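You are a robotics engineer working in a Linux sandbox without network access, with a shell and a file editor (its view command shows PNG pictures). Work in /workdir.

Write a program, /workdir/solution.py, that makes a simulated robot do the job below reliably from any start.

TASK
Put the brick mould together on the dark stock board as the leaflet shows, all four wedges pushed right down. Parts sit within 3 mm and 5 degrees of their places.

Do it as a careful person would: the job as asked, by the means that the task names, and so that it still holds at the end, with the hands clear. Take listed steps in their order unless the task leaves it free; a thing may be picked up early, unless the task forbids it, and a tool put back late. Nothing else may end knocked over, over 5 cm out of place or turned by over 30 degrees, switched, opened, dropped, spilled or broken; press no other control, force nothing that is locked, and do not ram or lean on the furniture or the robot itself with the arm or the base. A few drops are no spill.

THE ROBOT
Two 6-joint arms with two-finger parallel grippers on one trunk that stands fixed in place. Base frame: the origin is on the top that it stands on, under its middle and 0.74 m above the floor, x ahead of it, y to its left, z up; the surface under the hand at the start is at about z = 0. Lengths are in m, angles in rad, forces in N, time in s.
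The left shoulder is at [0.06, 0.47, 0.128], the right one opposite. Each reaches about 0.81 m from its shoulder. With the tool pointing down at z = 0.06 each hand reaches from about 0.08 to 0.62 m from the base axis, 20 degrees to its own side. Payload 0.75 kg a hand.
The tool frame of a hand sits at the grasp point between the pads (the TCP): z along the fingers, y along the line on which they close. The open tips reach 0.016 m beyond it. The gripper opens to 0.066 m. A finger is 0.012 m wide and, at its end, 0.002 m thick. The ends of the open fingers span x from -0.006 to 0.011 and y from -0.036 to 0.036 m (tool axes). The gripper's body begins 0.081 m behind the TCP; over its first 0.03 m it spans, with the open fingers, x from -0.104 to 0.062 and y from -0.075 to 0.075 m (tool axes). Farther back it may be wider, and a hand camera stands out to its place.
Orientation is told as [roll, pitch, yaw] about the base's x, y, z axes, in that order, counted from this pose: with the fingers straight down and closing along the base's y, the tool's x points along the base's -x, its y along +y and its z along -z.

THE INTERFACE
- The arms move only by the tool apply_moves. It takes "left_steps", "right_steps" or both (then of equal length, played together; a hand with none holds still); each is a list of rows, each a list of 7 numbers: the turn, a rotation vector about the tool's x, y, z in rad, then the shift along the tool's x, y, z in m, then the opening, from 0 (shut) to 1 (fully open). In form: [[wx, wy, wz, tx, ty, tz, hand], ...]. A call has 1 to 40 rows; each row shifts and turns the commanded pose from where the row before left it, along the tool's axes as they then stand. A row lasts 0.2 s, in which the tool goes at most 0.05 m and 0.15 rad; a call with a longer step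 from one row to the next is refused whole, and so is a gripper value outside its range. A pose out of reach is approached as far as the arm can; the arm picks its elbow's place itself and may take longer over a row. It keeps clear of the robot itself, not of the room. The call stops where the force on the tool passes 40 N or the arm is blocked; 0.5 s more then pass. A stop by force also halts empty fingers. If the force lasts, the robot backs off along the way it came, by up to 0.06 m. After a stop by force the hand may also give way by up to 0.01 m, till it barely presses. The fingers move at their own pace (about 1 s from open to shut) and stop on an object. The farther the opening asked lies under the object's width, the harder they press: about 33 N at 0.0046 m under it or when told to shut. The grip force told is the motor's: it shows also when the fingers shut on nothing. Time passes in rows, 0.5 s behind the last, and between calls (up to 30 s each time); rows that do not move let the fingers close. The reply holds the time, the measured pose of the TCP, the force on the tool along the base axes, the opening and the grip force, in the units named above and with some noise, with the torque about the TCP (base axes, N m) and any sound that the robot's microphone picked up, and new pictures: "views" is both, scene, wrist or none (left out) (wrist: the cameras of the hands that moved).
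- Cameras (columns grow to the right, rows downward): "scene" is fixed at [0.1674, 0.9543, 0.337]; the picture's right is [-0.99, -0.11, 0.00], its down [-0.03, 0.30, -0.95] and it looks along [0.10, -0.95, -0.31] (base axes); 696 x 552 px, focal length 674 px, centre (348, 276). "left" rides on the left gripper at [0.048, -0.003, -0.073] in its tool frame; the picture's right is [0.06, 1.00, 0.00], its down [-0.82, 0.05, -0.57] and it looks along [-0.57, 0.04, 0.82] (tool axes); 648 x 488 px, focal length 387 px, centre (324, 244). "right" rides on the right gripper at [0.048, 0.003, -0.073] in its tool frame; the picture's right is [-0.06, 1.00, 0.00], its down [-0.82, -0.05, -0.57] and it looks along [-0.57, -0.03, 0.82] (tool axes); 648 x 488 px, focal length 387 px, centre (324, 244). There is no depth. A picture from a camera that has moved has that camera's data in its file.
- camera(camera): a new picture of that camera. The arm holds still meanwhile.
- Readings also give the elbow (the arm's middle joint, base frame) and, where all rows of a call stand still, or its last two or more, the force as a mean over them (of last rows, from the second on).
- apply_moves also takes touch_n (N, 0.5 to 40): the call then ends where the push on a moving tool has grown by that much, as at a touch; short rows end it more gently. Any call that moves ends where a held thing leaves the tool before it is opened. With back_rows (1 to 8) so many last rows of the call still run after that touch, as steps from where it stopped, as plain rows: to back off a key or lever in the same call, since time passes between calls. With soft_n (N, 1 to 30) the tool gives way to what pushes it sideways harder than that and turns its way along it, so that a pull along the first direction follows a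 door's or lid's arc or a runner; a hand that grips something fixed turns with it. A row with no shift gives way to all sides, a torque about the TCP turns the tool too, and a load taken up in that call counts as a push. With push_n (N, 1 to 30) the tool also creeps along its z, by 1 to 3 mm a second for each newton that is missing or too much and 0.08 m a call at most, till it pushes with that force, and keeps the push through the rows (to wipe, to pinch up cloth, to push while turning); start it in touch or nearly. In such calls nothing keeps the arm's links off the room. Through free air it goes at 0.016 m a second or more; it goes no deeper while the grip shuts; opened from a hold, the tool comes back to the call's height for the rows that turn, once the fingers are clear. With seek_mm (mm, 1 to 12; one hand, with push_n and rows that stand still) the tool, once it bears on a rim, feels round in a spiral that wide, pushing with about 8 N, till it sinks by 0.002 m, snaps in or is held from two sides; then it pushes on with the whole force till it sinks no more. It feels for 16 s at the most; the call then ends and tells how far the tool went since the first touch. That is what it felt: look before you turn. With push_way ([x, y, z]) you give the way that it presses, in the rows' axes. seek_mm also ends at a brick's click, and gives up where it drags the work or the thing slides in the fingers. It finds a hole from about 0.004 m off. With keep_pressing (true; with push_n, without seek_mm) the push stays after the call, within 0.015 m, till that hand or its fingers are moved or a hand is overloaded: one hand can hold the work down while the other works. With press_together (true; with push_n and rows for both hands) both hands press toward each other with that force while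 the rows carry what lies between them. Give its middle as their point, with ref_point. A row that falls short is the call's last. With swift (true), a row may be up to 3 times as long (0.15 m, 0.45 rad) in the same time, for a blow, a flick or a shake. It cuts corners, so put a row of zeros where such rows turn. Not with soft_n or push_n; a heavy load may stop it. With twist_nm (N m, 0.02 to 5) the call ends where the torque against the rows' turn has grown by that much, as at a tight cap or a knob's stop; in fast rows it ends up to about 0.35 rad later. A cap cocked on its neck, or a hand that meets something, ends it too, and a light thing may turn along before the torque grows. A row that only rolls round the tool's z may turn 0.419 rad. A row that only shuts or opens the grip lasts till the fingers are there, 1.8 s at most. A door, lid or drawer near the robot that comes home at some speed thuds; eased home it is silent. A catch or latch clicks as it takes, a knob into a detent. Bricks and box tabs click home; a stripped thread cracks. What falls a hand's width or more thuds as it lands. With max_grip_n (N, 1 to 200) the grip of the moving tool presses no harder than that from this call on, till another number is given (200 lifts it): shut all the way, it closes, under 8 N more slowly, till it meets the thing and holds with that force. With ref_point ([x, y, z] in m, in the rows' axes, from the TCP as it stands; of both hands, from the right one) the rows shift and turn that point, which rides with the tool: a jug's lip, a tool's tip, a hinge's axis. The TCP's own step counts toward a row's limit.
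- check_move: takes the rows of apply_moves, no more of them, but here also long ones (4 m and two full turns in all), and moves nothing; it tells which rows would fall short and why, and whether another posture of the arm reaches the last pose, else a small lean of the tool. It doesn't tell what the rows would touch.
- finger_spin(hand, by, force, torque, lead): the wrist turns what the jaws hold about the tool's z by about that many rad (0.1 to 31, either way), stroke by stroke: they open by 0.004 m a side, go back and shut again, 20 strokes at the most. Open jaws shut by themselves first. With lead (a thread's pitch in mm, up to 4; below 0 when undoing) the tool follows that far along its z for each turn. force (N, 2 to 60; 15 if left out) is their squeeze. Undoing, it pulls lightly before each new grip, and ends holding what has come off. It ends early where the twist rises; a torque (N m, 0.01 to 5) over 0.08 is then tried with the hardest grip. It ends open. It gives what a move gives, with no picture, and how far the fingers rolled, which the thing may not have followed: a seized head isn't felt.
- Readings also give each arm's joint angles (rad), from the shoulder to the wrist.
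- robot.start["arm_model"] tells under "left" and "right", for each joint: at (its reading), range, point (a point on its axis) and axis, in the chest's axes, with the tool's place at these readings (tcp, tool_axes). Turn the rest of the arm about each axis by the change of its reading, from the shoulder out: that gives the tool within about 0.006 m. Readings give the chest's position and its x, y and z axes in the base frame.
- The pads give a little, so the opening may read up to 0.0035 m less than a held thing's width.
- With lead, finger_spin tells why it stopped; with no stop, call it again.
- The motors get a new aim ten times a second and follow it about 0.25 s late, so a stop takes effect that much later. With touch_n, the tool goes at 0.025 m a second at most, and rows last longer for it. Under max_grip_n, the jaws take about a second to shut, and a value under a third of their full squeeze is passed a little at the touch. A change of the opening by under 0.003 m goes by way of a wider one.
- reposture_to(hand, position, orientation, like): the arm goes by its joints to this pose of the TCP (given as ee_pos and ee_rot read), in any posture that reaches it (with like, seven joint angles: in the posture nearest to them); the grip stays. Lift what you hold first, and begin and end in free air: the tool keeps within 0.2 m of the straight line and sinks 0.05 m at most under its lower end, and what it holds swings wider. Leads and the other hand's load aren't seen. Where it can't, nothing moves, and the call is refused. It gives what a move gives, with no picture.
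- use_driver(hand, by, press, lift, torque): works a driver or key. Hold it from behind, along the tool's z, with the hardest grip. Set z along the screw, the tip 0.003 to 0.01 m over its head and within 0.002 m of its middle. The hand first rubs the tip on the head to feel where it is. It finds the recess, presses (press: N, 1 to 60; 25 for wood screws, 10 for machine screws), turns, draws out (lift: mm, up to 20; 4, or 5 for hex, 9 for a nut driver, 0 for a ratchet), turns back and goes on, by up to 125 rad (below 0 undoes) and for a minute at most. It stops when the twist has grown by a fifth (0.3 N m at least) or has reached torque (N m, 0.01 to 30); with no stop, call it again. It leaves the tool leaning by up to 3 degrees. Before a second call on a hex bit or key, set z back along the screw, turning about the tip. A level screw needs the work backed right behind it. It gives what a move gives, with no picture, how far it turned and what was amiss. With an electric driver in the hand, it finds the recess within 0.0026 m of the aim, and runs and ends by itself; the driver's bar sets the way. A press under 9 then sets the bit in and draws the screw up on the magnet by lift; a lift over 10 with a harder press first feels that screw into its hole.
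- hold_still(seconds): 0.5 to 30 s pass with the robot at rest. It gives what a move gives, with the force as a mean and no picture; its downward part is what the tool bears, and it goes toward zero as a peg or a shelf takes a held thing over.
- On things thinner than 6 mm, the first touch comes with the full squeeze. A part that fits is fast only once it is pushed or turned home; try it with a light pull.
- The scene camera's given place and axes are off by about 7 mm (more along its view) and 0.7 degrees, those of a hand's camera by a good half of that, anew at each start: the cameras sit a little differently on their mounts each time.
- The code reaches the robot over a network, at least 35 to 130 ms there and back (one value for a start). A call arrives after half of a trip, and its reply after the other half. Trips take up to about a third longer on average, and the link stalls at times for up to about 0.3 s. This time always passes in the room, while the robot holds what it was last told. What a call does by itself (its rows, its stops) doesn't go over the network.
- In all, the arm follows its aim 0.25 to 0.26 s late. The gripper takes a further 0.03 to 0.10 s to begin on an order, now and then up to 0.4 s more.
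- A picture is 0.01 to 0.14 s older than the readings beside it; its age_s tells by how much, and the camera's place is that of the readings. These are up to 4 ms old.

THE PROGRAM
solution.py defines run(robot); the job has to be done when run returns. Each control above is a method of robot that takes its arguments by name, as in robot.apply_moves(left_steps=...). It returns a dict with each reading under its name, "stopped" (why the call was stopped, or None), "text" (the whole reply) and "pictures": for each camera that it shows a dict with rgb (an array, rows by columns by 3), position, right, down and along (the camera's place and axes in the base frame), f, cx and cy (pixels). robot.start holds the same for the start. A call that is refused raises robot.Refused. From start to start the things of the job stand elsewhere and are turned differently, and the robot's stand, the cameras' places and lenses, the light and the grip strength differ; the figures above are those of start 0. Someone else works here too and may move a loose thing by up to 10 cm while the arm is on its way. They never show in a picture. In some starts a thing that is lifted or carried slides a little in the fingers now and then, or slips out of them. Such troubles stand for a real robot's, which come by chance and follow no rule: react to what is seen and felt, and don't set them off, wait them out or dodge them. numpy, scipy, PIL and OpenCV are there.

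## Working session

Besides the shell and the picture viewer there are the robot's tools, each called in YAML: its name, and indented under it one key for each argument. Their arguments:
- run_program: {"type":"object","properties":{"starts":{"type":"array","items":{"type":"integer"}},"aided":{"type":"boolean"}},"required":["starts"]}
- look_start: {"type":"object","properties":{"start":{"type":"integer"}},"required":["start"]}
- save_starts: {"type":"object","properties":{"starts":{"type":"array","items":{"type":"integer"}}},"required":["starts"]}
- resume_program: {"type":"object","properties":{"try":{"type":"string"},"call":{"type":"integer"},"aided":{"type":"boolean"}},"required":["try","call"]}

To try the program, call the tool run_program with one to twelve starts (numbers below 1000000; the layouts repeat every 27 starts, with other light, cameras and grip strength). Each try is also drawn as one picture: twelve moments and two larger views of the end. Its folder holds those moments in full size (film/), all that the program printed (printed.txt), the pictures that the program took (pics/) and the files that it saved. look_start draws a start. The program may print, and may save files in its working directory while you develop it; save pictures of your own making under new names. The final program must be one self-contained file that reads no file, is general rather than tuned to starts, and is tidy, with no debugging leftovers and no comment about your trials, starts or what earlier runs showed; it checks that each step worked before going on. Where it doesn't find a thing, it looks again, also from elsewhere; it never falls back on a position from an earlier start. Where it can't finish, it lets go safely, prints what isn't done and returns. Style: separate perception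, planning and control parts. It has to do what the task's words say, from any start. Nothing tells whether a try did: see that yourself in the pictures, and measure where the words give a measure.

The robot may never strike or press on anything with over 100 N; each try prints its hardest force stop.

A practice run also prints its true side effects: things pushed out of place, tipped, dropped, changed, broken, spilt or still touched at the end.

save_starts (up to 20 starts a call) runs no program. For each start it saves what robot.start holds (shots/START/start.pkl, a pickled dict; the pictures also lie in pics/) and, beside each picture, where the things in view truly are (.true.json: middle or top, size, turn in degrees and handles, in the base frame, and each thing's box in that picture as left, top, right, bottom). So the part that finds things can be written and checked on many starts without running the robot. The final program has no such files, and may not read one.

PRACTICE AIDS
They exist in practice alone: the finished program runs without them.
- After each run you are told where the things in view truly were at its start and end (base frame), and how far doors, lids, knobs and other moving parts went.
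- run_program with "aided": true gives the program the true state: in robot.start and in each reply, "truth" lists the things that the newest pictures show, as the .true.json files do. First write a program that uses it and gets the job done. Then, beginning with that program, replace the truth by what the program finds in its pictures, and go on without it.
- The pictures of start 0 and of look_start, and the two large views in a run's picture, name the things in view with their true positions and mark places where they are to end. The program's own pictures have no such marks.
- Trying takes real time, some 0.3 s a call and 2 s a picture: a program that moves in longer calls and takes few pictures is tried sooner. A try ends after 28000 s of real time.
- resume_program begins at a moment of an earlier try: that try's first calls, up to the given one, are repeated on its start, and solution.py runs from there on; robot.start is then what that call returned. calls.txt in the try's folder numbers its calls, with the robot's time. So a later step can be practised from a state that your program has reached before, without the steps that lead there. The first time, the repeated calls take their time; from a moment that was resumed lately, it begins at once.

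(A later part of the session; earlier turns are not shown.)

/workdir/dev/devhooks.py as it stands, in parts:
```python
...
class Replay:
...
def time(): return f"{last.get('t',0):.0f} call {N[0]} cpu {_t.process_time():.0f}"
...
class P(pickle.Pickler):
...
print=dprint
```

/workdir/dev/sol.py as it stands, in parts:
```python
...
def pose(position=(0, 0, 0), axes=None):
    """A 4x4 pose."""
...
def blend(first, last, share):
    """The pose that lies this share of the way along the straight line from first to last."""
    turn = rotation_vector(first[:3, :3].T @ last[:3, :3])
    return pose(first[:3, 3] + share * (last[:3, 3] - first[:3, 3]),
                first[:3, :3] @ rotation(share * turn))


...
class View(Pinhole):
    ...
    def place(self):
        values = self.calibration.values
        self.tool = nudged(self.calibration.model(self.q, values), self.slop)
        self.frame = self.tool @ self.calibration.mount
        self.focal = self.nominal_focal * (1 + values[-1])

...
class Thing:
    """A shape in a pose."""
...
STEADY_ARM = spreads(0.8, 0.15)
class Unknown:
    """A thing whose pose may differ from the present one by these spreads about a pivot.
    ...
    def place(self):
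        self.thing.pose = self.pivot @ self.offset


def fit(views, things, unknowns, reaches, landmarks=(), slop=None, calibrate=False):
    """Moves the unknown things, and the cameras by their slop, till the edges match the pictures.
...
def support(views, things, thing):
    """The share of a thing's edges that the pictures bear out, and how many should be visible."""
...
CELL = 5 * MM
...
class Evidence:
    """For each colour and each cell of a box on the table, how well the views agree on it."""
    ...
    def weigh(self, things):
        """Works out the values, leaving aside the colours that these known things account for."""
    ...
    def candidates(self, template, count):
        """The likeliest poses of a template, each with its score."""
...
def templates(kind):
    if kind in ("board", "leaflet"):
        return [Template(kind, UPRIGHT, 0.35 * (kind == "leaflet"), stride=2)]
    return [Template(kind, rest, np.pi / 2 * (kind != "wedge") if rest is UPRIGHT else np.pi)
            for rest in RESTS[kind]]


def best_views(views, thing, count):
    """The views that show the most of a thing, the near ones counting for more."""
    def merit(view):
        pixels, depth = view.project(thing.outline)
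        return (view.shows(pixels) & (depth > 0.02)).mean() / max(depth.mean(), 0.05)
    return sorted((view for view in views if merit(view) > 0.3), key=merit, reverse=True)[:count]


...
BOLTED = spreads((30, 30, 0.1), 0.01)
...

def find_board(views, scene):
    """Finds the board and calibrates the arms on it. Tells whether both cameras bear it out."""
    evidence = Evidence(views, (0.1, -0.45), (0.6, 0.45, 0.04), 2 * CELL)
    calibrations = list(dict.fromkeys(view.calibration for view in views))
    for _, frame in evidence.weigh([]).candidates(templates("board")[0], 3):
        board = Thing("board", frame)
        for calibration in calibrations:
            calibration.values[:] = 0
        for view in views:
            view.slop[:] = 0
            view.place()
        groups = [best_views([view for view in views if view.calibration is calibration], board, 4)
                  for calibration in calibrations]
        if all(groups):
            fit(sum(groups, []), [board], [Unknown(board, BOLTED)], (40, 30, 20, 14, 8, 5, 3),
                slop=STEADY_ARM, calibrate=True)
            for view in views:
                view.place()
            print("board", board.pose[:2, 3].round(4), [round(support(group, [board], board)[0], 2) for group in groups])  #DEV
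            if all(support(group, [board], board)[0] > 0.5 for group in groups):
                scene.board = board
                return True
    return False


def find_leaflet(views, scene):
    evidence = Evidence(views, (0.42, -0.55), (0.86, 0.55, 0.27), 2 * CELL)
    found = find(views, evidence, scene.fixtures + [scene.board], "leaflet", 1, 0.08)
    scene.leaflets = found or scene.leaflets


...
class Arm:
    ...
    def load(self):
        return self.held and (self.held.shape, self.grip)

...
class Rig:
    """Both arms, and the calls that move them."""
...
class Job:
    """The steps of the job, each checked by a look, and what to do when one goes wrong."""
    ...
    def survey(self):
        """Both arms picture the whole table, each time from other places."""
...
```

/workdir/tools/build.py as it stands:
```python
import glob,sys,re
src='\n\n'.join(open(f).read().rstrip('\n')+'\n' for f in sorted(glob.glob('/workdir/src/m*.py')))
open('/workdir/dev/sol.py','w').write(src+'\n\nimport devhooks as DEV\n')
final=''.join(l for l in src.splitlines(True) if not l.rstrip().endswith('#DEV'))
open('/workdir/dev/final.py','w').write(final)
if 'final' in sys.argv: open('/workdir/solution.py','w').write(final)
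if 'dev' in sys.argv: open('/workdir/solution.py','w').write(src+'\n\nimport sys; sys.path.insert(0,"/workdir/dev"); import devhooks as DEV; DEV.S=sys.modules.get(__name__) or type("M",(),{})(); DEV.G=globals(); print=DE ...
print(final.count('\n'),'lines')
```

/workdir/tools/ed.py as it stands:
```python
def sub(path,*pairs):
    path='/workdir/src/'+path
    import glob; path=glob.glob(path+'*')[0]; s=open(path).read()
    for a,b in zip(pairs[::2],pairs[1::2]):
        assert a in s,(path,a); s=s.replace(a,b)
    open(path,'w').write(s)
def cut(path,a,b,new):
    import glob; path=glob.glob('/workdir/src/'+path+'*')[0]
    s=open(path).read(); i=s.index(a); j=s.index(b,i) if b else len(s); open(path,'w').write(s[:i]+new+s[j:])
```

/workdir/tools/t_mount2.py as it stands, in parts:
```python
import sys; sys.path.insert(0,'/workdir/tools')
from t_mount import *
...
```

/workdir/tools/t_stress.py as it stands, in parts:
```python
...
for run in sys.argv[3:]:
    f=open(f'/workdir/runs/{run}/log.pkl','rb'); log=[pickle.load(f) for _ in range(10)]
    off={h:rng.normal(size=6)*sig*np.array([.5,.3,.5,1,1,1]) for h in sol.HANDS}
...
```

```bash
cd /workdir && export OMP_NUM_THREADS=1 OPENBLAS_NUM_THREADS=1 && cp dev/sol.py dev/sol_old.py && grep -n "def blend" -A6 src/m0_geometry.py && python3 - <<'EOF'
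import sys; sys.path.insert(0,'/workdir/tools')
from ed import *
cut('m3e','def find_board(','def find_leaflet(','''def recalibrate(views, values):
    """Places one arm's views afresh by these values of its calibration."""
    views[0].calibration.values[:] = values
    for view in views:
        view.slop[:] = 0
        view.place()


def fit_board(groups, frame, reaches):
    """Fits the board and the arms to each arm's group of views: the least share borne out, and the board."""
    board = Thing("board", frame)
    seeing = [best_views(group, board, 4) for group in groups]
    if not all(seeing):
        return 0, board
    fit(sum(seeing, []), [board], [Unknown(board, BOLTED)], reaches, slop=STEADY_ARM, calibrate=True)
    return min(support(group, [board], board)[0] for group in seeing), board


def board_seen_by(views):
    """Calibrates one arm on the board from several guesses, and returns where that arm sees it."""
    recalibrate(views, 0)
    evidence = Evidence(views, (0.1, -0.45), (0.6, 0.45, 0.04), 2 * CELL).weigh([])
    best = (0, None, 0)
    for _, frame in evidence.candidates(templates("board")[0], 5):
        recalibrate(views, 0)
        share, board = fit_board([views], frame, (40, 30, 20, 14, 8, 5, 3))
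        best = max(best, (share, board, views[0].calibration.values.copy()), key=lambda option: option[0])
    recalibrate(views, best[2])
    return best[1]


def find_board(views, scene):
    """Finds the board and calibrates the arms on it. Tells whether both cameras bear it out."""
    groups = [[view for view in views if view.calibration is calibration]
              for calibration in dict.fromkeys(view.calibration for view in views)]
    boards = [board_seen_by(group) for group in groups]
    if all(boards):
        share, board = fit_board(groups, blend(boards[0].pose, boards[1].pose, 0.5), (20, 14, 8, 5, 3))
        for view in views:
            view.place()
        print("board", board.pose[:2, 3].round(4), round(share, 2), (boards[0].pose - boards[1].pose)[:2, 3].round(4))  #DEV
        scene.board = board if share > 0.55 else None
    return bool(scene.board)


''')
EOF
python3 tools/build.py; cat > tools/t_stress2.py <<'EOF'
"""t_stress2.py module sigma seed RUN... : find_board only"""
import sys,os,time,pickle,importlib; sys.path.insert(0,'/workdir/dev')
import numpy as np,devhooks as DEV
sol=importlib.import_module(sys.argv[1]); DEV.G=vars(sol); said=[]; sol.print=lambda *a:said.append(' '.join(map(str,a)).replace('np.float64',''))
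sig,seed=float(sys.argv[2]),int(sys.argv[3]); rng=np.random.default_rng(seed)
shot0=sol.Rig.shot; sol.take_stock=lambda *a:None; DEV.surveyed=lambda *a:None
fm=sol.fit_mount
sol.find_mount=lambda P,gap,nom:max((fm(P[0],np.float32(sum(p['rgb'].mean(2) for p in P)/7),gap,nom,np.r_[0,y,0,0,0,0]*1e-3) for y in (0,8,-8)),key=lambda o:o[0])[1]
for run in sys.argv[4:]:
    f=open(f'/workdir/runs/{run}/log.pkl','rb'); log=[pickle.load(f) for _ in range(10)]
    off={h:rng.normal(size=6)*sig*np.array([.5,.3,.5,1,1,1]) for h in sol.HANDS}; said.clear(); t=time.process_time()
    sol.Rig.shot=staticmethod(lambda arm,reply:(lambda s:s._replace(q=s.q+off[arm.hand]))(shot0(arm,reply)))
    try: sol.Job(DEV.Replay(log)).survey(); r='ok  '
    except sol.Setback as e: r='FAIL'
    print(r,run,f'{time.process_time()-t:.0f}s',' | '.join(said),flush=True)
EOF
R="027_start109 027_start117 027_start120 027_start121 027_start126 027_start130 027_start131 027_start133 027_start134 038_start226 026_start100 026_start105 026_start81 026_start89 026_start91 026_start92 026_start95 026_start96 026_start97 026_start98 023_start47 023_start32"
(timeout 400 python3 tools/t_stress2.py sol_old 0.035 2 $R > out/a.txt 2>&1 &); timeout 400 python3 tools/t_stress2.py sol 0.035 2 $R > out/b.txt 2>&1; cat out/a.txt; echo; cat out/b.txt
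```

```text
95:def blend(first, last, share):
96-    """The pose that lies this share of the way along the straight line from first to last."""
97-    turn = rotation_vector(first[:3, :3].T @ last[:3, :3])
98-    return pose(first[:3, 3] + share * (last[:3, 3] - first[:3, 3]),
99-                first[:3, :3] @ rotation(share * turn))
100-
101-
2119 lines
ok   027_start109 5s board [0.331 0.07 ] [(0.84), (0.74)]
ok   027_start117 5s board [ 0.331 -0.024] [(0.77), (0.69)]
ok   027_start120 8s board [0.379 0.023] [(0.06), (0.77)] | board [0.378 0.017] [(0.85), (0.77)]
ok   027_start121 8s board [ 0.373 -0.008] [(0.89), (0.43)] | board [0.379 0.054] [(0.52), (0.79)]
ok   027_start126 4s board [ 0.378 -0.079] [(0.88), (0.84)]
ok   027_start130 6s board [ 0.356 -0.057] [(0.04), (0.3)] | board [0.376 0.075] [(0.85), (0.53)]
ok   027_start131 4s board [0.384 0.068] [(0.85), (0.73)]
ok   027_start133 4s board [ 0.378 -0.025] [(0.86), (0.76)]
ok   027_start134 7s board [0.391 0.016] [(0.4), (0.75)] | board [ 0.382 -0.027] [(0.85), (0.74)]
ok   038_start226 4s board [0.376 0.07 ] [(0.84), (0.74)]
ok   026_start100 16s board [0.373 0.019] [(0.49), (0.44)] | board [ 0.395 -0.046] [(0.28), (0.34)] | board [0.384 0.069] [(0.79), (0.68)]
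ok   026_start105 7s board [0.382 0.019] [(0.85), (0.79)]
ok   026_start81 7s board [ 0.38  -0.026] [(0.81), (0.71)]
ok   026_start89 7s board [0.381 0.017] [(0.86), (0.8)]
ok   026_start91 7s board [0.376 0.071] [(0.85), (0.71)]
ok   026_start92 6s board [0.38  0.117] [(0.86), (0.72)]
FAIL 026_start95 18s board [ 0.335 -0.025] [(0.87), (0.12)] | board [ 0.34  -0.134] [(0.06), (0.36)] | board [ 0.291 -0.084] [(0.05), (0.41)]
ok   026_start96 6s board [0.386 0.023] [(0.86), (0.69)]
FAIL 026_start97 15s board [ 0.387 -0.128] [(0.09), (0.87)] | board [ 0.4   -0.259] [(0.04), (0.28)] | board [ 0.398 -0.257] [(0.04), (0.39)]
ok   026_start98 7s board [ 0.387 -0.023] [(0.85), (0.74)]
ok   023_start47 7s board [0.333 0.124] [(0.75), (0.65)]
FAIL 023_start32 17s board [ 0.322 -0.029] [(0.77), (0.04)] | board [0.274 0.041] [(0.3), (0.08)] | board [0.268 0.043] [(0.3), (0.05)]

ok   027_start109 20s board [0.332 0.07 ] 0.74 [-0.008 -0.005]
ok   027_start117 18s board [ 0.331 -0.025] 0.69 [-0.008 -0.008]
ok   027_start120 17s board [0.379 0.018] 0.77 [-0.01  -0.004]
ok   027_start121 28s board [0.375 0.021] 0.79 [-0.004 -0.004]
ok   027_start126 28s board [ 0.378 -0.078] 0.84 [ 0.005 -0.004]
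ok   027_start130 29s board [0.379 0.067] 0.75 [-0.005  0.001]
ok   027_start131 29s board [0.385 0.068] 0.73 [-0.004 -0.001]
ok   027_start133 26s board [ 0.377 -0.025] 0.76 [ 0.002 -0.014]
ok   027_start134 29s board [ 0.381 -0.025] 0.74 [-0.001 -0.014]
ok   038_start226 28s board [0.376 0.07 ] 0.74 [ 0.011 -0.006]
ok   026_start100 30s board [0.384 0.069] 0.68 [-0.007 -0.019]
ok   026_start105 31s board [0.382 0.018] 0.79 [-0.003 -0.004]
ok   026_start81 24s board [ 0.38  -0.026] 0.7 [-0.009 -0.011]
ok   026_start89 24s board [0.381 0.016] 0.8 [ 0.01  -0.001]
ok   026_start91 26s board [0.376 0.07 ] 0.71 [ 0.007 -0.005]
```

```bash
cd /workdir && export OMP_NUM_THREADS=1 OPENBLAS_NUM_THREADS=1 && python3 - <<'EOF'
import sys; sys.path.insert(0,'/workdir/tools')
from ed import *
sub('m3e','''key=lambda option: option[0])
    recalibrate(views, best[2])
''','''key=lambda option: option[0])
        if share > 0.65:
            break
    recalibrate(views, best[2])
''')
EOF
python3 tools/build.py
R="027_start109 027_start117 027_start120 027_start121 027_start126 027_start130 027_start131 027_start133 027_start134 038_start226 026_start100 026_start105 026_start81 026_start89 026_start91 026_start92 026_start95 026_start96 026_start97 026_start98 023_start47 023_start32"
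R2="020_start42 020_start43 020_start44 020_start46 020_start53 020_start56 020_start64 020_start75 021_start30 021_start32 021_start34 021_start38 021_start74 023_start57 032_start0 033_start16 033_start22 033_start3 034_start205 034_start206 038_start253 027_start117 026_start95 026_start97 023_start47 038_start226"
(timeout 330 python3 tools/t_stress2.py sol 0 2 $R2 > out/a.txt 2>&1 &); timeout 330 python3 tools/t_stress2.py sol 0.035 2 $R > out/b.txt 2>&1; sleep 10; cat out/a.txt; echo; cat out/b.txt
```

```text
2121 lines
ok   020_start42 9s board [0.384 0.022] 0.74 [-0.012 -0.01 ]
ok   020_start43 9s board [ 0.383 -0.128] 0.8 [-0.001  0.001]
ok   020_start44 9s board [ 0.387 -0.024] 0.73 [-0.007 -0.008]
ok   020_start46 11s board [0.384 0.069] 0.69 [-0.003 -0.011]
ok   020_start53 13s board [ 0.382 -0.024] 0.71 [-0.001 -0.015]
ok   020_start56 13s board [ 0.333 -0.022] 0.76 [-0.004 -0.016]
ok   020_start64 10s board [0.376 0.07 ] 0.72 [ 0.009 -0.004]
ok   020_start75 11s board [ 0.375 -0.126] 0.77 [-0.005 -0.004]
ok   021_start30 10s board [0.381 0.071] 0.69 [ 0.003 -0.013]
ok   021_start32 10s board [ 0.333 -0.023] 0.7 [-0.01  -0.016]
ok   021_start34 8s board [ 0.383 -0.132] 0.78 [ 0.007 -0.003]
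ok   021_start38 6s board [0.38  0.117] 0.73 [-0.014 -0.003]
ok   021_start74 9s board [0.334 0.124] 0.65 [ 0.006 -0.011]
ok   023_start57 8s board [0.381 0.071] 0.7 [ 0.    -0.006]
ok   032_start0 9s board [ 0.377 -0.029] 0.7 [-0.006 -0.011]
ok   033_start16 8s board [ 0.382 -0.128] 0.81 [-0.002 -0.   ]
ok   033_start22 11s board [0.378 0.07 ] 0.68 [-0.007 -0.01 ]
ok   033_start3 11s board [0.38  0.072] 0.7 [-0.001 -0.006]
ok   034_start205 9s board [ 0.382 -0.128] 0.81 [-0.001 -0.001]
ok   034_start206 10s board [ 0.386 -0.025] 0.75 [-0.007 -0.008]
ok   038_start253 10s board [0.375 0.07 ] 0.73 [ 0.01  -0.005]
ok   027_start117 11s board [ 0.333 -0.023] 0.71 [-0.008 -0.009]
ok   026_start95 10s board [ 0.331 -0.027] 0.73 [-0.011 -0.008]
ok   026_start97 8s board [ 0.382 -0.128] 0.8 [-0.001 -0.001]

ok   027_start109 9s board [0.332 0.07 ] 0.74 [-0.008 -0.005]
ok   027_start117 9s board [ 0.331 -0.025] 0.69 [-0.008 -0.008]
ok   027_start120 9s board [0.379 0.018] 0.77 [-0.009 -0.003]
ok   027_start121 11s board [0.375 0.021] 0.79 [-0.004 -0.004]
ok   027_start126 11s board [ 0.378 -0.078] 0.84 [ 0.005 -0.003]
ok   027_start130 15s board [0.379 0.067] 0.75 [-0.005  0.001]
ok   027_start131 9s board [0.385 0.068] 0.73 [-0.004 -0.   ]
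ok   027_start133 9s board [ 0.377 -0.025] 0.76 [ 0.002 -0.015]
ok   027_start134 11s board [ 0.381 -0.025] 0.74 [-0.001 -0.014]
ok   038_start226 9s board [0.376 0.07 ] 0.74 [ 0.011 -0.006]
ok   026_start100 16s board [0.384 0.069] 0.68 [-0.007 -0.019]
ok   026_start105 7s board [0.382 0.018] 0.8 [-0.002 -0.002]
ok   026_start81 8s board [ 0.38  -0.026] 0.7 [-0.009 -0.011]
ok   026_start89 10s board [0.381 0.016] 0.8 [ 0.01  -0.001]
ok   026_start91 8s board [0.376 0.07 ] 0.71 [ 0.007 -0.005]
ok   026_start92 9s board [0.38  0.117] 0.73 [-0.014 -0.001]
ok   026_start95 13s board [ 0.33  -0.028] 0.77 [-0.008 -0.006]
ok   026_start96 11s board [0.386 0.023] 0.69 [-0.011 -0.013]
ok   026_start97 10s board [ 0.382 -0.128] 0.8 [-0.004  0.001]
ok   026_start98 11s board [ 0.387 -0.026] 0.74 [-0.01  -0.003]
ok   023_start47 10s board [0.334 0.124] 0.65 [ 0.007 -0.011]
ok   023_start32 10s board [ 0.333 -0.023] 0.7 [-0.012 -0.014]
```

```bash
cd /workdir && python3 tools/build.py final && awk 'length>110' solution.py; grep -n "DEV\|open(" solution.py; python3 -c "import solution" && cp solution.py out/final_039.py && cp -r src out/src_039; pgrep -af "tools/t_"; rm -rf __pycache__
```

```text
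2121 lines
28779 timeout 330 python3 tools/t_stress2.py sol 0 2 020_start42 020_start43 020_start44 020_start46 020_start53 020_start56 020_start64 020_start75 021_start30 021_start32 021_start34 021_start38 021_start74 023_start57 032_start0 033_start16 033_start22 033_start3 034_start205 034_start206 038_start253 027_start117 026_start95 026_start97 023_start47 038_start226
```

run_program:
  starts: [226,231,232,233,234,235]

```text
start 226: the program ran to its end; ended at 899 s after 344 calls; force stops 0; side effects: none; picture: runs/039_start226/film.png
truly, at the start (base frame, m): frog block middle [0.159, 0.092, 0.01], turned -43.0 degrees; mould side middle [0.358, 0.31, 0.041], turned 0.0 degrees; mould end middle [0.242, 0.36, 0.041], turned -105.0 degrees; steel yoke middle [0.345, 0.229, 0.022], turned -61.0 degrees; wedge middle [0.566, 0.364, 0.031], turned 145.0 degrees; wedge middle [0.522, 0.409, 0.031], turned -111.0 degrees; mould side middle [0.418, -0.163, 0.041], turned 177.0 degrees; mould end middle [0.197, -0.232, 0.041], turned -92.0 degrees; steel yoke middle [0.293, -0.322, 0.022], turned 62.0 degrees; wedge middle [0.606, -0.223, 0.031], turned 129.0 degrees; wedge middle [0.477, -0.396, 0.031], turned -162.0 degrees; wedge holder middle [0.46, -0.255, 0.024], turned -90.0 degrees; wedge holder middle [0.46, 0.395, 0.024], turned -90.0 degrees; leaflet middle [0.672, 0.083, 0.133], turned -93.0 degrees
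truly, at the end (base frame, m): mould side middle [0.443, 0.07, 0.061], turned -90.0 degrees; mould end middle [0.379, 0.193, 0.061], turned -90.0 degrees; steel yoke middle [0.38, 0.228, 0.089], turned -90.0 degrees; wedge middle [0.301, 0.228, 0.092], turned 90.0 degrees; wedge middle [0.459, 0.229, 0.092], turned -90.0 degrees; mould side middle [0.316, 0.07, 0.061], turned 90.0 degrees; mould end middle [0.38, -0.053, 0.061], turned -90.0 degrees; steel yoke middle [0.38, -0.088, 0.089], turned 90.0 degrees; wedge middle [0.46, -0.087, 0.092], turned 180.0 degrees; wedge middle [0.301, -0.089, 0.092], turned -90.0 degrees; wedge holder middle [0.46, 0.395, 0.024], turned -90.0 degrees; wedge holder middle [0.46, -0.255, 0.024], turned -90.0 degrees
Done: the mould is together.

start 231: the program ran to its end; ended at 853 s after 310 calls; force stops 0; side effects: none; picture: runs/039_start231/film.png
truly, at the start (base frame, m): frog block middle [0.218, 0.003, 0.01], turned -89.0 degrees; mould side middle [0.377, 0.243, 0.041], turned 3.0 degrees; mould end middle [0.219, 0.319, 0.041], turned -119.0 degrees; steel yoke middle [0.089, 0.189, 0.022], turned -12.0 degrees; wedge middle [0.331, 0.295, 0.031], turned 16.0 degrees; mould side middle [0.272, -0.201, 0.041], turned 171.0 degrees; mould end middle [0.237, -0.288, 0.041], turned -91.0 degrees; steel yoke middle [0.36, -0.422, 0.022], turned 177.0 degrees; wedge middle [0.404, -0.267, 0.031], turned 160.0 degrees; wedge middle [0.517, -0.384, 0.031], turned -170.0 degrees; wedge holder middle [0.46, -0.305, 0.024], turned -90.0 degrees; wedge holder middle [0.46, 0.345, 0.024], turned -90.0 degrees; leaflet middle [0.655, -0.097, 0.133], turned -93.0 degrees
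truly, at the end (base frame, m): mould side middle [0.444, 0.021, 0.061], turned -90.0 degrees; mould end middle [0.38, 0.143, 0.061], turned -90.0 degrees; steel yoke middle [0.379, 0.178, 0.089], turned 90.0 degrees; wedge middle [0.3, 0.179, 0.092], turned 0.0 degrees; mould side middle [0.316, 0.021, 0.061], turned 90.0 degrees; mould end middle [0.381, -0.102, 0.061], turned -90.0 degrees; steel yoke middle [0.381, -0.138, 0.089], turned -90.0 degrees; wedge middle [0.459, -0.138, 0.092], turned 180.0 degrees; wedge middle [0.301, -0.138, 0.092], turned -91.0 degrees; wedge holder middle [0.46, 0.345, 0.024], turned -90.0 degrees; wedge holder middle [0.46, -0.305, 0.024], turned -90.0 degrees
Done: the mould is together.

start 232: the program ran to its end; ended at 1048 s after 371 calls; force stops 0; side effects: none; picture: runs/039_start232/film.png
truly, at the start (base frame, m): frog block middle [0.178, -0.157, 0.01], turned 92.0 degrees; mould side middle [0.405, 0.103, 0.041], turned -1.0 degrees; mould end middle [0.274, 0.187, 0.041], turned -82.0 degrees; steel yoke middle [0.174, 0.304, 0.022], turned 101.0 degrees; wedge middle [0.514, 0.155, 0.031], turned 175.0 degrees; wedge middle [0.54, -0.033, 0.031], turned -95.0 degrees; mould side middle [0.376, -0.376, 0.041], turned -178.0 degrees; mould end middle [0.274, -0.475, 0.041], turned -82.0 degrees; steel yoke middle [0.466, -0.254, 0.022], turned -32.0 degrees; wedge middle [0.543, -0.427, 0.031], turned -108.0 degrees; wedge middle [0.559, -0.482, 0.031], turned -5.0 degrees; wedge holder middle [0.46, -0.455, 0.024], turned -90.0 degrees; wedge holder middle [0.46, 0.195, 0.024], turned -90.0 degrees
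truly, at the end (base frame, m): frog block middle [0.38, -0.13, 0.042], turned 90.0 degrees; mould side middle [0.316, -0.13, 0.061], turned 90.0 degrees; mould end middle [0.38, -0.007, 0.061], turned -90.0 degrees; steel yoke middle [0.38, 0.028, 0.089], turned -90.0 degrees; wedge middle [0.46, 0.028, 0.092], turned -180.0 degrees; wedge middle [0.301, -0.289, 0.092], turned 0.0 degrees; mould side middle [0.443, -0.13, 0.061], turned -90.0 degrees; mould end middle [0.38, -0.253, 0.061], turned -90.0 degrees; steel yoke middle [0.381, -0.289, 0.089], turned 90.0 degrees; wedge middle [0.301, 0.029, 0.092], turned -90.0 degrees; wedge middle [0.46, -0.288, 0.092], turned 0.0 degrees; wedge holder middle [0.46, -0.455, 0.024], turned -90.0 degrees; wedge holder middle [0.46, 0.195, 0.024], turned -90.0 degrees
Done: the mould is together.

start 233: the program ran to its end; ended at 930 s after 328 calls; force stops 0; side effects: none; picture: runs/039_start233/film.png
truly, at the start (base frame, m): frog block middle [0.171, -0.1, 0.01], turned -111.0 degrees; mould side middle [0.368, 0.194, 0.041], turned -5.0 degrees; mould end middle [0.231, 0.275, 0.041], turned -67.0 degrees; steel yoke middle [0.246, 0.363, 0.022], turned 110.0 degrees; wedge middle [0.325, 0.447, 0.031], turned -62.0 degrees; wedge middle [0.379, 0.31, 0.031], turned -122.0 degrees; mould side middle [0.392, -0.263, 0.041], turned -179.0 degrees; mould end middle [0.256, -0.304, 0.041], turned -85.0 degrees; steel yoke middle [0.429, -0.48, 0.022], turned 65.0 degrees; wedge middle [0.519, -0.357, 0.031], turned 40.0 degrees; wedge middle [0.373, -0.367, 0.031], turned -62.0 degrees; wedge holder middle [0.46, -0.355, 0.024], turned -90.0 degrees; wedge holder middle [0.46, 0.295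, 0.024], turned -90.0 degrees
truly, at the end (base frame, m): mould side middle [0.316, -0.029, 0.061], turned 90.0 degrees; steel yoke middle [0.381, 0.129, 0.089], turned -90.0 degrees; wedge middle [0.302, 0.129, 0.092], turned -90.0 degrees; wedge middle [0.461, 0.129, 0.092], turned -180.0 degrees; mould side middle [0.443, -0.029, 0.061], turned -90.0 degrees; mould end middle [0.379, -0.153, 0.061], turned -90.0 degrees; steel yoke middle [0.38, -0.188, 0.089], turned 90.0 degrees; wedge middle [0.459, -0.188, 0.092], turned 90.0 degrees; wedge middle [0.301, -0.188, 0.092], turned 0.0 degrees; wedge holder middle [0.46, -0.355, 0.024], turned -90.0 degrees; wedge holder middle [0.46, 0.295, 0.024], turned -90.0 degrees
Setback: something has been moved
Done: the mould is together.

start 234: the program ran to its end; ended at 804 s after 301 calls; force stops 0; side effects: none; picture: runs/039_start234/film.png
truly, at the start (base frame, m): frog block middle [0.119, -0.07, 0.01], turned 78.0 degrees; mould side middle [0.312, 0.163, 0.041], turned -3.0 degrees; mould end middle [0.284, 0.26, 0.041], turned -87.0 degrees; steel yoke middle [0.232, 0.324, 0.022], turned -107.0 degrees; wedge middle [0.499, 0.354, 0.031], turned 24.0 degrees; wedge middle [0.395, 0.252, 0.031], turned 156.0 degrees; mould side middle [0.394, -0.324, 0.041], turned -179.0 degrees; mould end middle [0.257, -0.371, 0.041], turned -84.0 degrees; steel yoke middle [0.29, -0.532, 0.022], turned 11.0 degrees; wedge middle [0.371, -0.375, 0.031], turned 106.0 degrees; wedge middle [0.356, -0.447, 0.031], turned -82.0 degrees; wedge holder middle [0.46, -0.405, 0.024], turned -90.0 degrees; wedge holder middle [0.46, 0.245, 0.024], turned -90.0 degrees; leaflet middle [0.683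, 0.004, 0.133], turned -93.0 degrees
truly, at the end (base frame, m): frog block middle [0.38, -0.08, 0.042], turned 90.0 degrees; mould side middle [0.316, -0.081, 0.061], turned 90.0 degrees; mould end middle [0.379, 0.042, 0.061], turned -90.0 degrees; steel yoke middle [0.38, 0.078, 0.089], turned 90.0 degrees; wedge middle [0.3, 0.078, 0.092], turned 0.0 degrees; wedge middle [0.459, 0.077, 0.092], turned -180.0 degrees; mould side middle [0.443, -0.08, 0.061], turned -90.0 degrees; mould end middle [0.379, -0.203, 0.061], turned -90.0 degrees; steel yoke middle [0.379, -0.239, 0.089], turned 90.0 degrees; wedge middle [0.459, -0.238, 0.092], turned 90.0 degrees; wedge middle [0.301, -0.239, 0.092], turned 1.0 degrees; wedge holder middle [0.46, -0.405, 0.024], turned -90.0 degrees; wedge holder middle [0.46, 0.245, 0.024], turned -90.0 degrees
Done: the mould is together.

start 235: the program ran to its end; ended at 1069 s after 373 calls; force stops 0; side effects: none; picture: runs/039_start235/film.png
truly, at the start (base frame, m): frog block middle [0.166, 0.123, 0.01], turned -95.0 degrees; mould side middle [0.405, 0.29, 0.041], turned 1.0 degrees; mould end middle [0.189, 0.234, 0.041], turned -88.0 degrees; steel yoke middle [0.601, 0.419, 0.022], turned 4.0 degrees; wedge middle [0.525, 0.436, 0.031], turned -163.0 degrees; wedge middle [0.336, 0.336, 0.031], turned -60.0 degrees; mould side middle [0.421, -0.152, 0.041], turned -179.0 degrees; mould end middle [0.153, -0.195, 0.041], turned -65.0 degrees; steel yoke middle [0.266, -0.309, 0.022], turned -94.0 degrees; wedge middle [0.449, -0.36, 0.031], turned -39.0 degrees; wedge middle [0.394, -0.372, 0.031], turned 9.0 degrees; wedge holder middle [0.46, -0.255, 0.024], turned -90.0 degrees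; wedge holder middle [0.46, 0.395, 0.024], turned -90.0 degrees; leaflet middle [0.709, 0.07, 0.133], turned -90.0 degrees
truly, at the end (base frame, m): frog block middle [0.38, 0.07, 0.042], turned -90.0 degrees; mould side middle [0.443, 0.069, 0.061], turned -90.0 degrees; mould end middle [0.379, 0.193, 0.061], turned -90.0 degrees; steel yoke middle [0.381, 0.228, 0.089], turned -90.0 degrees; wedge middle [0.46, 0.228, 0.092], turned -180.0 degrees; wedge middle [0.301, 0.229, 0.092], turned -91.0 degrees; mould side middle [0.317, 0.07, 0.061], turned 90.0 degrees; mould end middle [0.38, -0.053, 0.061], turned -90.0 degrees; steel yoke middle [0.38, -0.088, 0.089], turned -90.0 degrees; wedge middle [0.46, -0.088, 0.092], turned 0.0 degrees; wedge holder middle [0.46, 0.395, 0.024], turned -90.0 degrees; wedge holder middle [0.46, -0.255, 0.024], turned -90.0 degrees
Setback: something has been moved
Setback: stopped in row 8 (left hand): the held thing left the tool; the commanded pose is now the measured one
Done: the mould is together.
```

```bash
cd /workdir && cat > tools/ends.py <<'EOF'
import cv2,glob,sys,numpy as np
rows=[]
for run in sys.argv[1:]:
    row=[]
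    for h in ('left','right'):
        fs=sorted(glob.glob(f'/workdir/runs/{run}/pics/*_{h}.png'))[-7:]
        def merit(f):
            im=cv2.imread(f).astype(int); b,g,r=im[...,0],im[...,1],im[...,2]
            return ((r>1.7*g)&(r>70)&(b>.4*g)).sum()+2*((b<.35*g)&(g>90)).sum()
        for f in sorted(fs,key=merit)[-2:]:
            im=cv2.imread(f); cv2.putText(im,run[4:]+' '+f.split('/')[-1][:-4],(5,478),0,.8,(255,255,255),2); row.append(cv2.resize(im,(486,366),interpolation=cv2.INTER_AREA))
    rows.append(np.hstack(row))
cv2.imwrite('/workdir/out/m.png',np.vstack(rows))
EOF
python3 tools/ends.py 039_start226 039_start231 039_start233 039_start235
```

```text
(no output)
```

View /workdir/out/m.png

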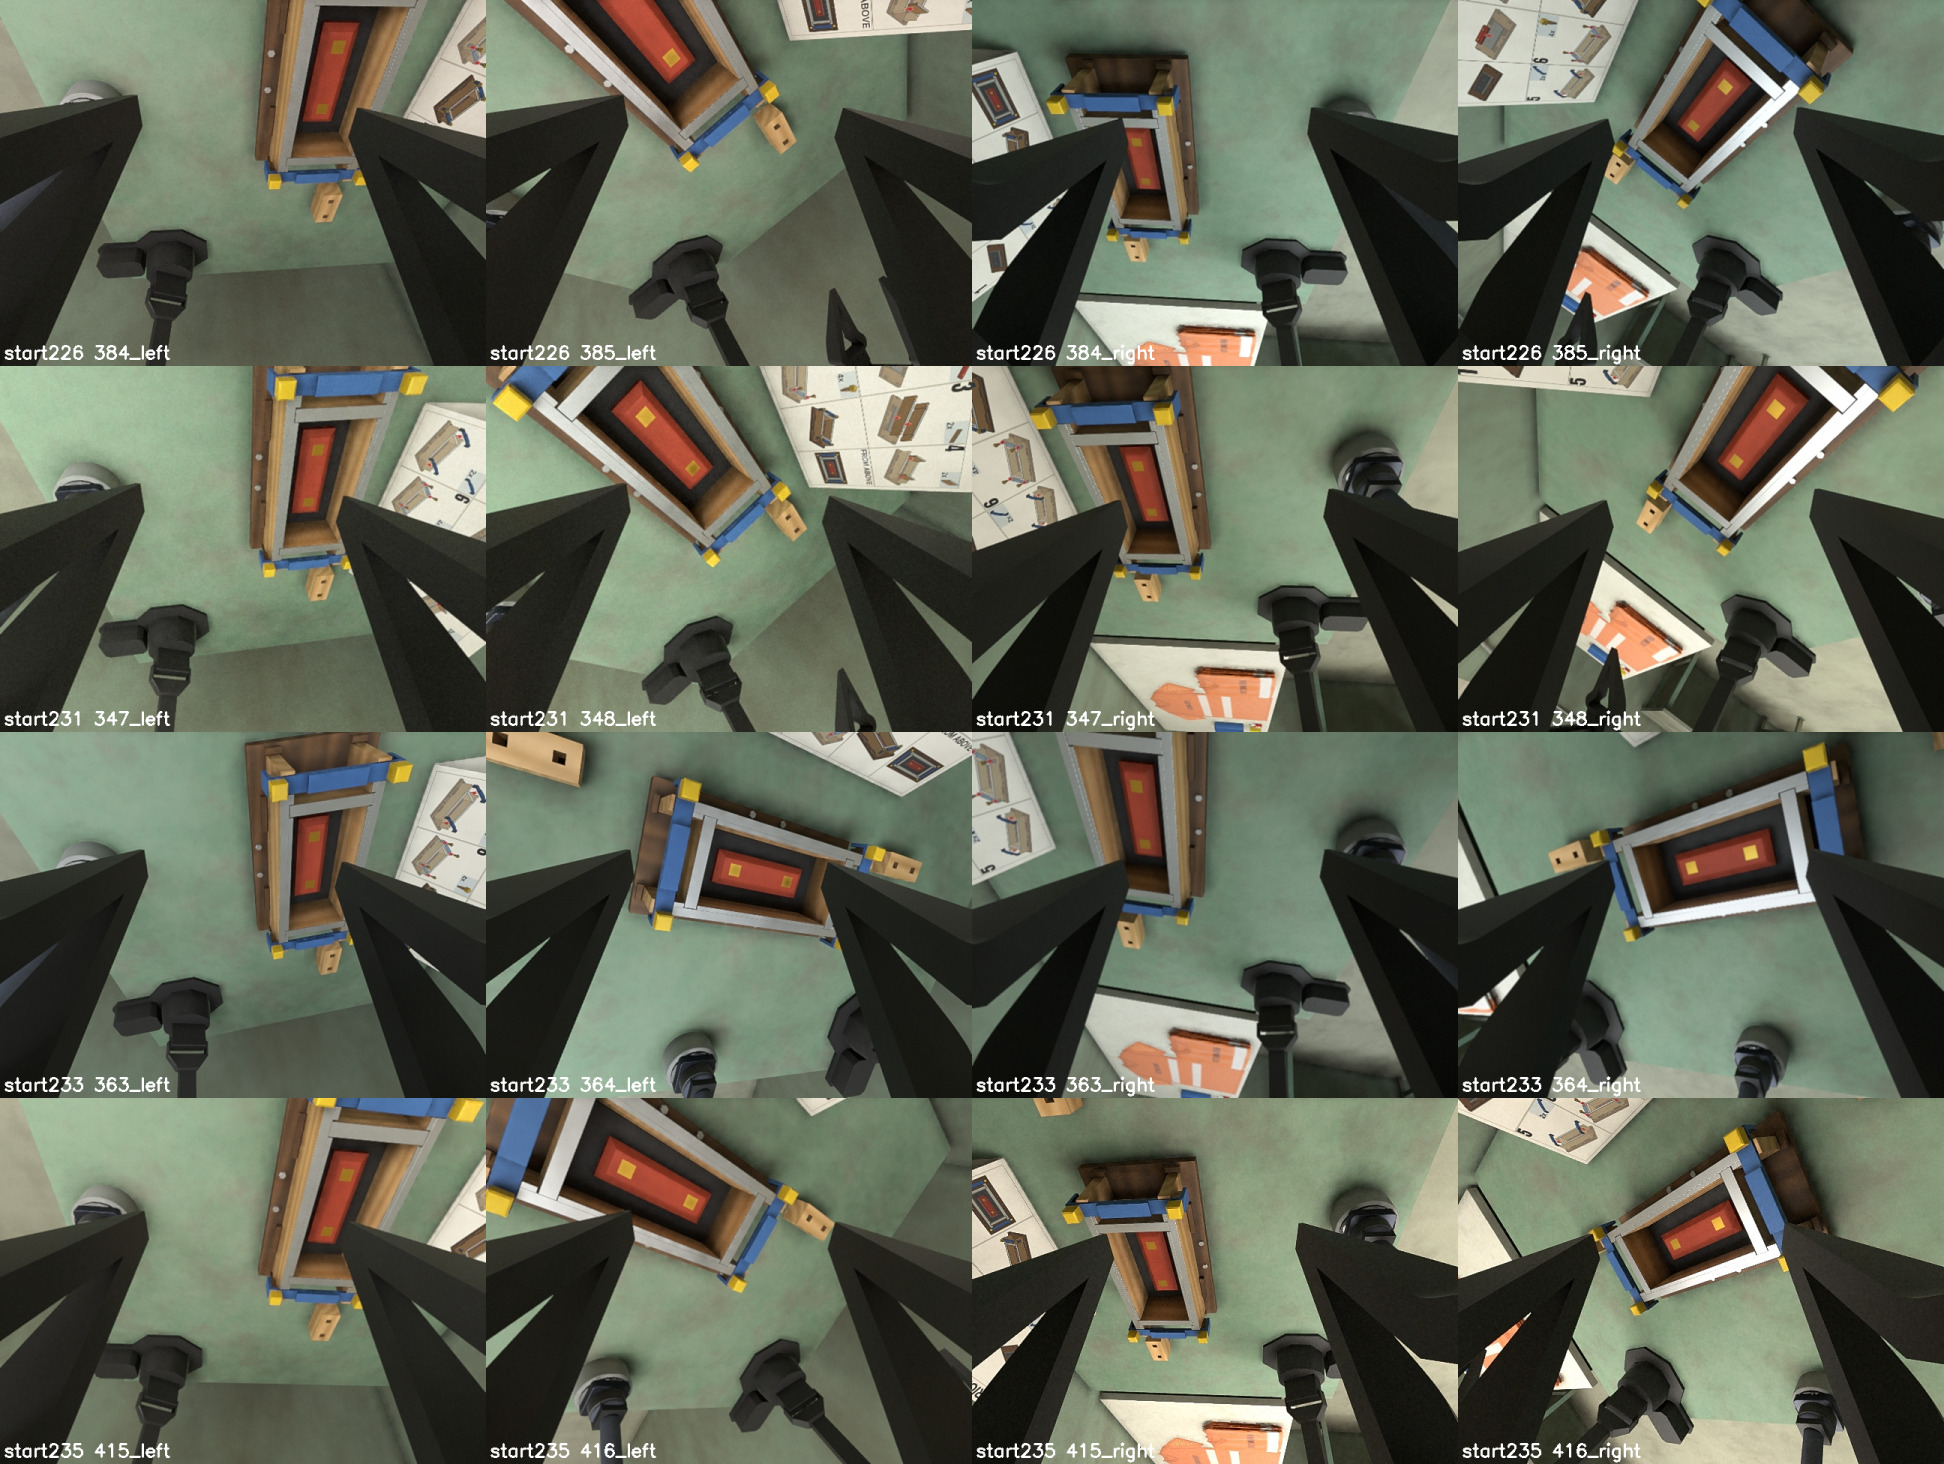

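run_program:
  starts: [236,237,238,239,240,241]

```text
start 236: the program ran to its end; ended at 881 s after 326 calls; force stops 0; side effects: none; picture: runs/040_start236/film.png
truly, at the start (base frame, m): frog block middle [0.179, 0.032, 0.01], turned 92.0 degrees; mould side middle [0.347, 0.337, 0.041], turned 1.0 degrees; mould end middle [0.239, 0.429, 0.041], turned -100.0 degrees; steel yoke middle [0.274, 0.59, 0.022], turned -110.0 degrees; wedge middle [0.6, 0.483, 0.031], turned -83.0 degrees; wedge middle [0.54, 0.395, 0.031], turned -92.0 degrees; mould side middle [0.308, -0.099, 0.041], turned -179.0 degrees; mould end middle [0.288, -0.162, 0.041], turned -91.0 degrees; steel yoke middle [0.238, -0.282, 0.022], turned 107.0 degrees; wedge middle [0.322, -0.337, 0.008], turned 20.0 degrees; wedge middle [0.495, -0.322, 0.031], turned -71.0 degrees; wedge holder middle [0.446, -0.209, 0.024], turned -112.0 degrees; leaflet middle [0.643, 0.016, 0.133], turned -87.0 degrees; wedge holder middle [0.41, 0.445, 0.024], turned -90.0 degrees
truly, at the end (base frame, m): mould side middle [0.393, 0.12, 0.061], turned -90.0 degrees; steel yoke middle [0.33, 0.278, 0.089], turned 90.0 degrees; wedge middle [0.41, 0.278, 0.092], turned -91.0 degrees; mould side middle [0.266, 0.12, 0.061], turned 90.0 degrees; mould end middle [0.33, -0.002, 0.061], turned -90.0 degrees; steel yoke middle [0.331, -0.038, 0.089], turned -89.0 degrees; wedge middle [0.41, -0.037, 0.092], turned 90.0 degrees; wedge middle [0.252, -0.038, 0.092], turned 1.0 degrees; wedge holder middle [0.41, 0.445, 0.024], turned -90.0 degrees; wedge holder middle [0.446, -0.209, 0.024], turned -112.0 degrees
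Done: the mould is together.

start 237: the program ran to its end; ended at 985 s after 349 calls; force stops 0; side effects: none; picture: runs/040_start237/film.png
truly, at the start (base frame, m): frog block middle [0.119, -0.143, 0.01], turned -143.0 degrees; mould side middle [0.366, 0.094, 0.041], turned 3.0 degrees; mould end middle [0.207, 0.166, 0.041], turned -97.0 degrees; steel yoke middle [0.235, 0.336, 0.022], turned -157.0 degrees; wedge middle [0.325, 0.164, 0.031], turned 113.0 degrees; wedge middle [0.353, 0.256, 0.031], turned -121.0 degrees; mould side middle [0.354, -0.358, 0.041], turned -179.0 degrees; mould end middle [0.216, -0.433, 0.041], turned -119.0 degrees; steel yoke middle [0.315, -0.621, 0.022], turned 67.0 degrees; wedge middle [0.532, -0.403, 0.031], turned -102.0 degrees; wedge middle [0.545, -0.447, 0.031], turned -52.0 degrees; wedge holder middle [0.46, -0.455, 0.024], turned -90.0 degrees; wedge holder middle [0.46, 0.195, 0.024], turned -90.0 degrees; leaflet middle [0.678, -0.174, 0.133], turned -86.0 degrees
truly, at the end (base frame, m): frog block middle [0.379, -0.13, 0.042], turned 90.0 degrees; mould side middle [0.316, -0.129, 0.061], turned 90.0 degrees; mould end middle [0.38, -0.007, 0.061], turned -90.0 degrees; steel yoke middle [0.38, 0.028, 0.089], turned 90.0 degrees; wedge middle [0.301, 0.028, 0.092], turned 180.0 degrees; wedge middle [0.459, 0.028, 0.092], turned -90.0 degrees; mould side middle [0.443, -0.13, 0.061], turned -90.0 degrees; mould end middle [0.38, -0.253, 0.061], turned -90.0 degrees; steel yoke middle [0.379, -0.288, 0.089], turned 89.0 degrees; wedge middle [0.301, -0.287, 0.092], turned 0.0 degrees; wedge middle [0.459, -0.289, 0.092], turned 0.0 degrees; wedge holder middle [0.46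, -0.455, 0.024], turned -90.0 degrees; wedge holder middle [0.46, 0.195, 0.024], turned -90.0 degrees
Setback: stopped in row 11 (right hand): the held thing left the tool; the commanded pose is now the measured one
Done: the mould is together.

start 238: the program ran to its end; ended at 1043 s after 359 calls; force stops 0; side effects: none; picture: runs/040_start238/film.png
truly, at the start (base frame, m): frog block middle [0.097, 0.125, 0.01], turned 67.0 degrees; mould side middle [0.319, 0.3, 0.041], turned 4.0 degrees; mould end middle [0.269, 0.377, 0.041], turned -87.0 degrees; steel yoke middle [0.228, 0.493, 0.022], turned -34.0 degrees; wedge middle [0.356, 0.513, 0.031], turned -94.0 degrees; wedge middle [0.366, 0.407, 0.031], turned -110.0 degrees; mould side middle [0.361, -0.155, 0.041], turned -180.0 degrees; mould end middle [0.341, -0.234, 0.041], turned -118.0 degrees; steel yoke middle [0.262, -0.384, 0.022], turned -129.0 degrees; wedge middle [0.582, -0.15, 0.031], turned -90.0 degrees; wedge middle [0.45, -0.349, 0.031], turned 168.0 degrees; wedge holder middle [0.46, -0.255, 0.024], turned -90.0 degrees; wedge holder middle [0.46, 0.395, 0.024], turned -90.0 degrees; leaflet middle [0.654, 0.103, 0.133], turned -100.0 degrees
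truly, at the end (base frame, m): frog block middle [0.38, 0.07, 0.042], turned 90.0 degrees; mould side middle [0.444, 0.07, 0.061], turned -90.0 degrees; mould end middle [0.381, 0.193, 0.061], turned -90.0 degrees; steel yoke middle [0.38, 0.228, 0.089], turned -90.0 degrees; wedge middle [0.3, 0.228, 0.092], turned 180.0 degrees; wedge middle [0.459, 0.228, 0.092], turned -90.0 degrees; mould side middle [0.316, 0.069, 0.061], turned 90.0 degrees; mould end middle [0.38, -0.054, 0.061], turned -90.0 degrees; steel yoke middle [0.381, -0.089, 0.089], turned 90.0 degrees; wedge middle [0.46, -0.088, 0.092], turned -90.0 degrees; wedge middle [0.301, -0.089, 0.092], turned 180.0 degrees; wedge holder middle [0.46, 0.395, 0.024], turned -90.0 degrees; wedge holder middle [0.46, -0.255, 0.024], turned -90.0 degrees
Setback: stopped in row 10 (left hand): the held thing left the tool; the commanded pose is now the measured one
Setback: stopped in row 1 (right hand): the held thing left the tool; the commanded pose is now the measured one
Done: the mould is together.

start 239: the program ran to its end; ended at 1039 s after 350 calls; force stops 0; side effects: none; picture: runs/040_start239/film.png
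truly, at the start (base frame, m): frog block middle [0.153, 0.001, 0.01], turned 50.0 degrees; mould side middle [0.344, 0.295, 0.041], turned 3.0 degrees; mould end middle [0.19, 0.376, 0.041], turned -63.0 degrees; steel yoke middle [0.27, 0.509, 0.022], turned -122.0 degrees; wedge middle [0.534, 0.424, 0.031], turned -91.0 degrees; wedge middle [0.62, 0.363, 0.031], turned 103.0 degrees; mould side middle [0.381, -0.159, 0.041], turned -175.0 degrees; mould end middle [0.283, -0.221, 0.041], turned -92.0 degrees; steel yoke middle [0.231, -0.27, 0.022], turned 87.0 degrees; wedge middle [0.382, -0.253, 0.031], turned -25.0 degrees; wedge middle [0.455, -0.342, 0.031], turned -14.0 degrees; wedge holder middle [0.46, -0.255, 0.024], turned -90.0 degrees; wedge holder middle [0.46, 0.395, 0.024], turned -90.0 degrees; leaflet middle [0.69, 0.08, 0.133], turned -90.0 degrees
truly, at the end (base frame, m): frog block middle [0.379, 0.071, 0.042], turned 90.0 degrees; mould side middle [0.444, 0.071, 0.061], turned -90.0 degrees; mould end middle [0.381, 0.193, 0.061], turned 90.0 degrees; steel yoke middle [0.38, 0.229, 0.089], turned 90.0 degrees; wedge middle [0.301, 0.228, 0.092], turned -90.0 degrees; wedge middle [0.459, 0.229, 0.092], turned 90.0 degrees; mould side middle [0.316, 0.07, 0.061], turned 90.0 degrees; mould end middle [0.38, -0.053, 0.061], turned -90.0 degrees; steel yoke middle [0.38, -0.088, 0.089], turned -90.0 degrees; wedge middle [0.3, -0.088, 0.092], turned -1.0 degrees; wedge holder middle [0.46, 0.395, 0.024], turned -90.0 degrees; wedge holder middle [0.46, -0.255, 0.024], turned -90.0 degrees
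Setback: something has been moved
Setback: something has been moved
Setback: no end is to be seen within reach
Setback: something has been moved
Setback: no end is to be seen within reach
Done: the mould is together.

start 240: the program ran to its end; ended at 853 s after 323 calls; force stops 0; side effects: none; picture: runs/040_start240/film.png
truly, at the start (base frame, m): frog block middle [0.219, -0.064, 0.01], turned -109.0 degrees; mould side middle [0.376, 0.253, 0.041], turned 5.0 degrees; mould end middle [0.241, 0.314, 0.041], turned -104.0 degrees; steel yoke middle [0.313, 0.496, 0.022], turned -33.0 degrees; wedge middle [0.529, 0.398, 0.031], turned 70.0 degrees; wedge middle [0.448, 0.328, 0.036], turned 9.0 degrees; mould side middle [0.367, -0.209, 0.041], turned -176.0 degrees; mould end middle [0.264, -0.283, 0.041], turned -79.0 degrees; steel yoke middle [0.233, -0.335, 0.022], turned -88.0 degrees; wedge middle [0.394, -0.259, 0.031], turned 17.0 degrees; wedge middle [0.596, -0.288, 0.031], turned 178.0 degrees; wedge holder middle [0.46, -0.305, 0.024], turned -90.0 degrees; wedge holder middle [0.477, 0.343, 0.024], turned -87.0 degrees; leaflet middle [0.686, 0.07, 0.133], turned -86.0 degrees
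truly, at the end (base frame, m): frog block middle [0.38, 0.019, 0.042], turned -90.0 degrees; mould side middle [0.443, 0.021, 0.061], turned -90.0 degrees; mould end middle [0.379, 0.143, 0.061], turned -90.0 degrees; steel yoke middle [0.381, 0.178, 0.089], turned -90.0 degrees; wedge middle [0.46, 0.178, 0.092], turned 90.0 degrees; wedge middle [0.301, 0.179, 0.092], turned 0.0 degrees; mould side middle [0.317, 0.02, 0.061], turned 90.0 degrees; mould end middle [0.38, -0.103, 0.061], turned -90.0 degrees; steel yoke middle [0.381, -0.138, 0.089], turned 90.0 degrees; wedge middle [0.301, -0.139, 0.092], turned 0.0 degrees; wedge middle [0.46, -0.138, 0.092], turned -180.0 degrees; wedge holder middle [0.477, 0.342, 0.024], turned -87.0 degrees; wedge holder middle [0.46, -0.305, 0.024], turned -90.0 degrees
Done: the mould is together.

start 241: the program ran to its end; ended at 862 s after 311 calls; force stops 0; side effects: none; picture: runs/040_start241/film.png
truly, at the start (base frame, m): frog block middle [0.137, 0.016, 0.01], turned -54.0 degrees; mould side middle [0.351, 0.197, 0.041], turned 1.0 degrees; mould end middle [0.298, 0.269, 0.041], turned -70.0 degrees; steel yoke middle [0.413, 0.463, 0.022], turned 80.0 degrees; wedge middle [0.374, 0.37, 0.031], turned 127.0 degrees; wedge middle [0.555, 0.227, 0.031], turned -161.0 degrees; mould side middle [0.354, -0.261, 0.041], turned 178.0 degrees; mould end middle [0.295, -0.362, 0.041], turned -101.0 degrees; steel yoke middle [0.127, -0.212, 0.022], turned 170.0 degrees; wedge middle [0.545, -0.382, 0.031], turned -63.0 degrees; wedge middle [0.59, -0.395, 0.031], turned 149.0 degrees; wedge holder middle [0.46, 0.295, 0.024], turned -90.0 degrees; wedge holder middle [0.46, -0.355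, 0.024], turned -90.0 degrees; leaflet middle [0.707, -0.106, 0.133], turned -89.0 degrees
truly, at the end (base frame, m): frog block middle [0.38, -0.03, 0.042], turned -90.0 degrees; mould side middle [0.316, -0.029, 0.061], turned 90.0 degrees; mould end middle [0.379, 0.093, 0.061], turned -90.0 degrees; steel yoke middle [0.38, 0.129, 0.089], turned -90.0 degrees; wedge middle [0.301, 0.129, 0.092], turned 90.0 degrees; wedge middle [0.459, 0.128, 0.092], turned -180.0 degrees; mould side middle [0.443, -0.03, 0.061], turned -90.0 degrees; mould end middle [0.379, -0.152, 0.061], turned -90.0 degrees; steel yoke middle [0.38, -0.188, 0.089], turned -90.0 degrees; wedge middle [0.3, -0.188, 0.092], turned 0.0 degrees; wedge middle [0.459, -0.189, 0.092], turned 180.0 degrees; wedge holder middle [0.46, -0.355, 0.024], turned -90.0 degrees; wedge holder middle [0.46, 0.295, 0.024], turned -90.0 degrees
Done: the mould is together.
```

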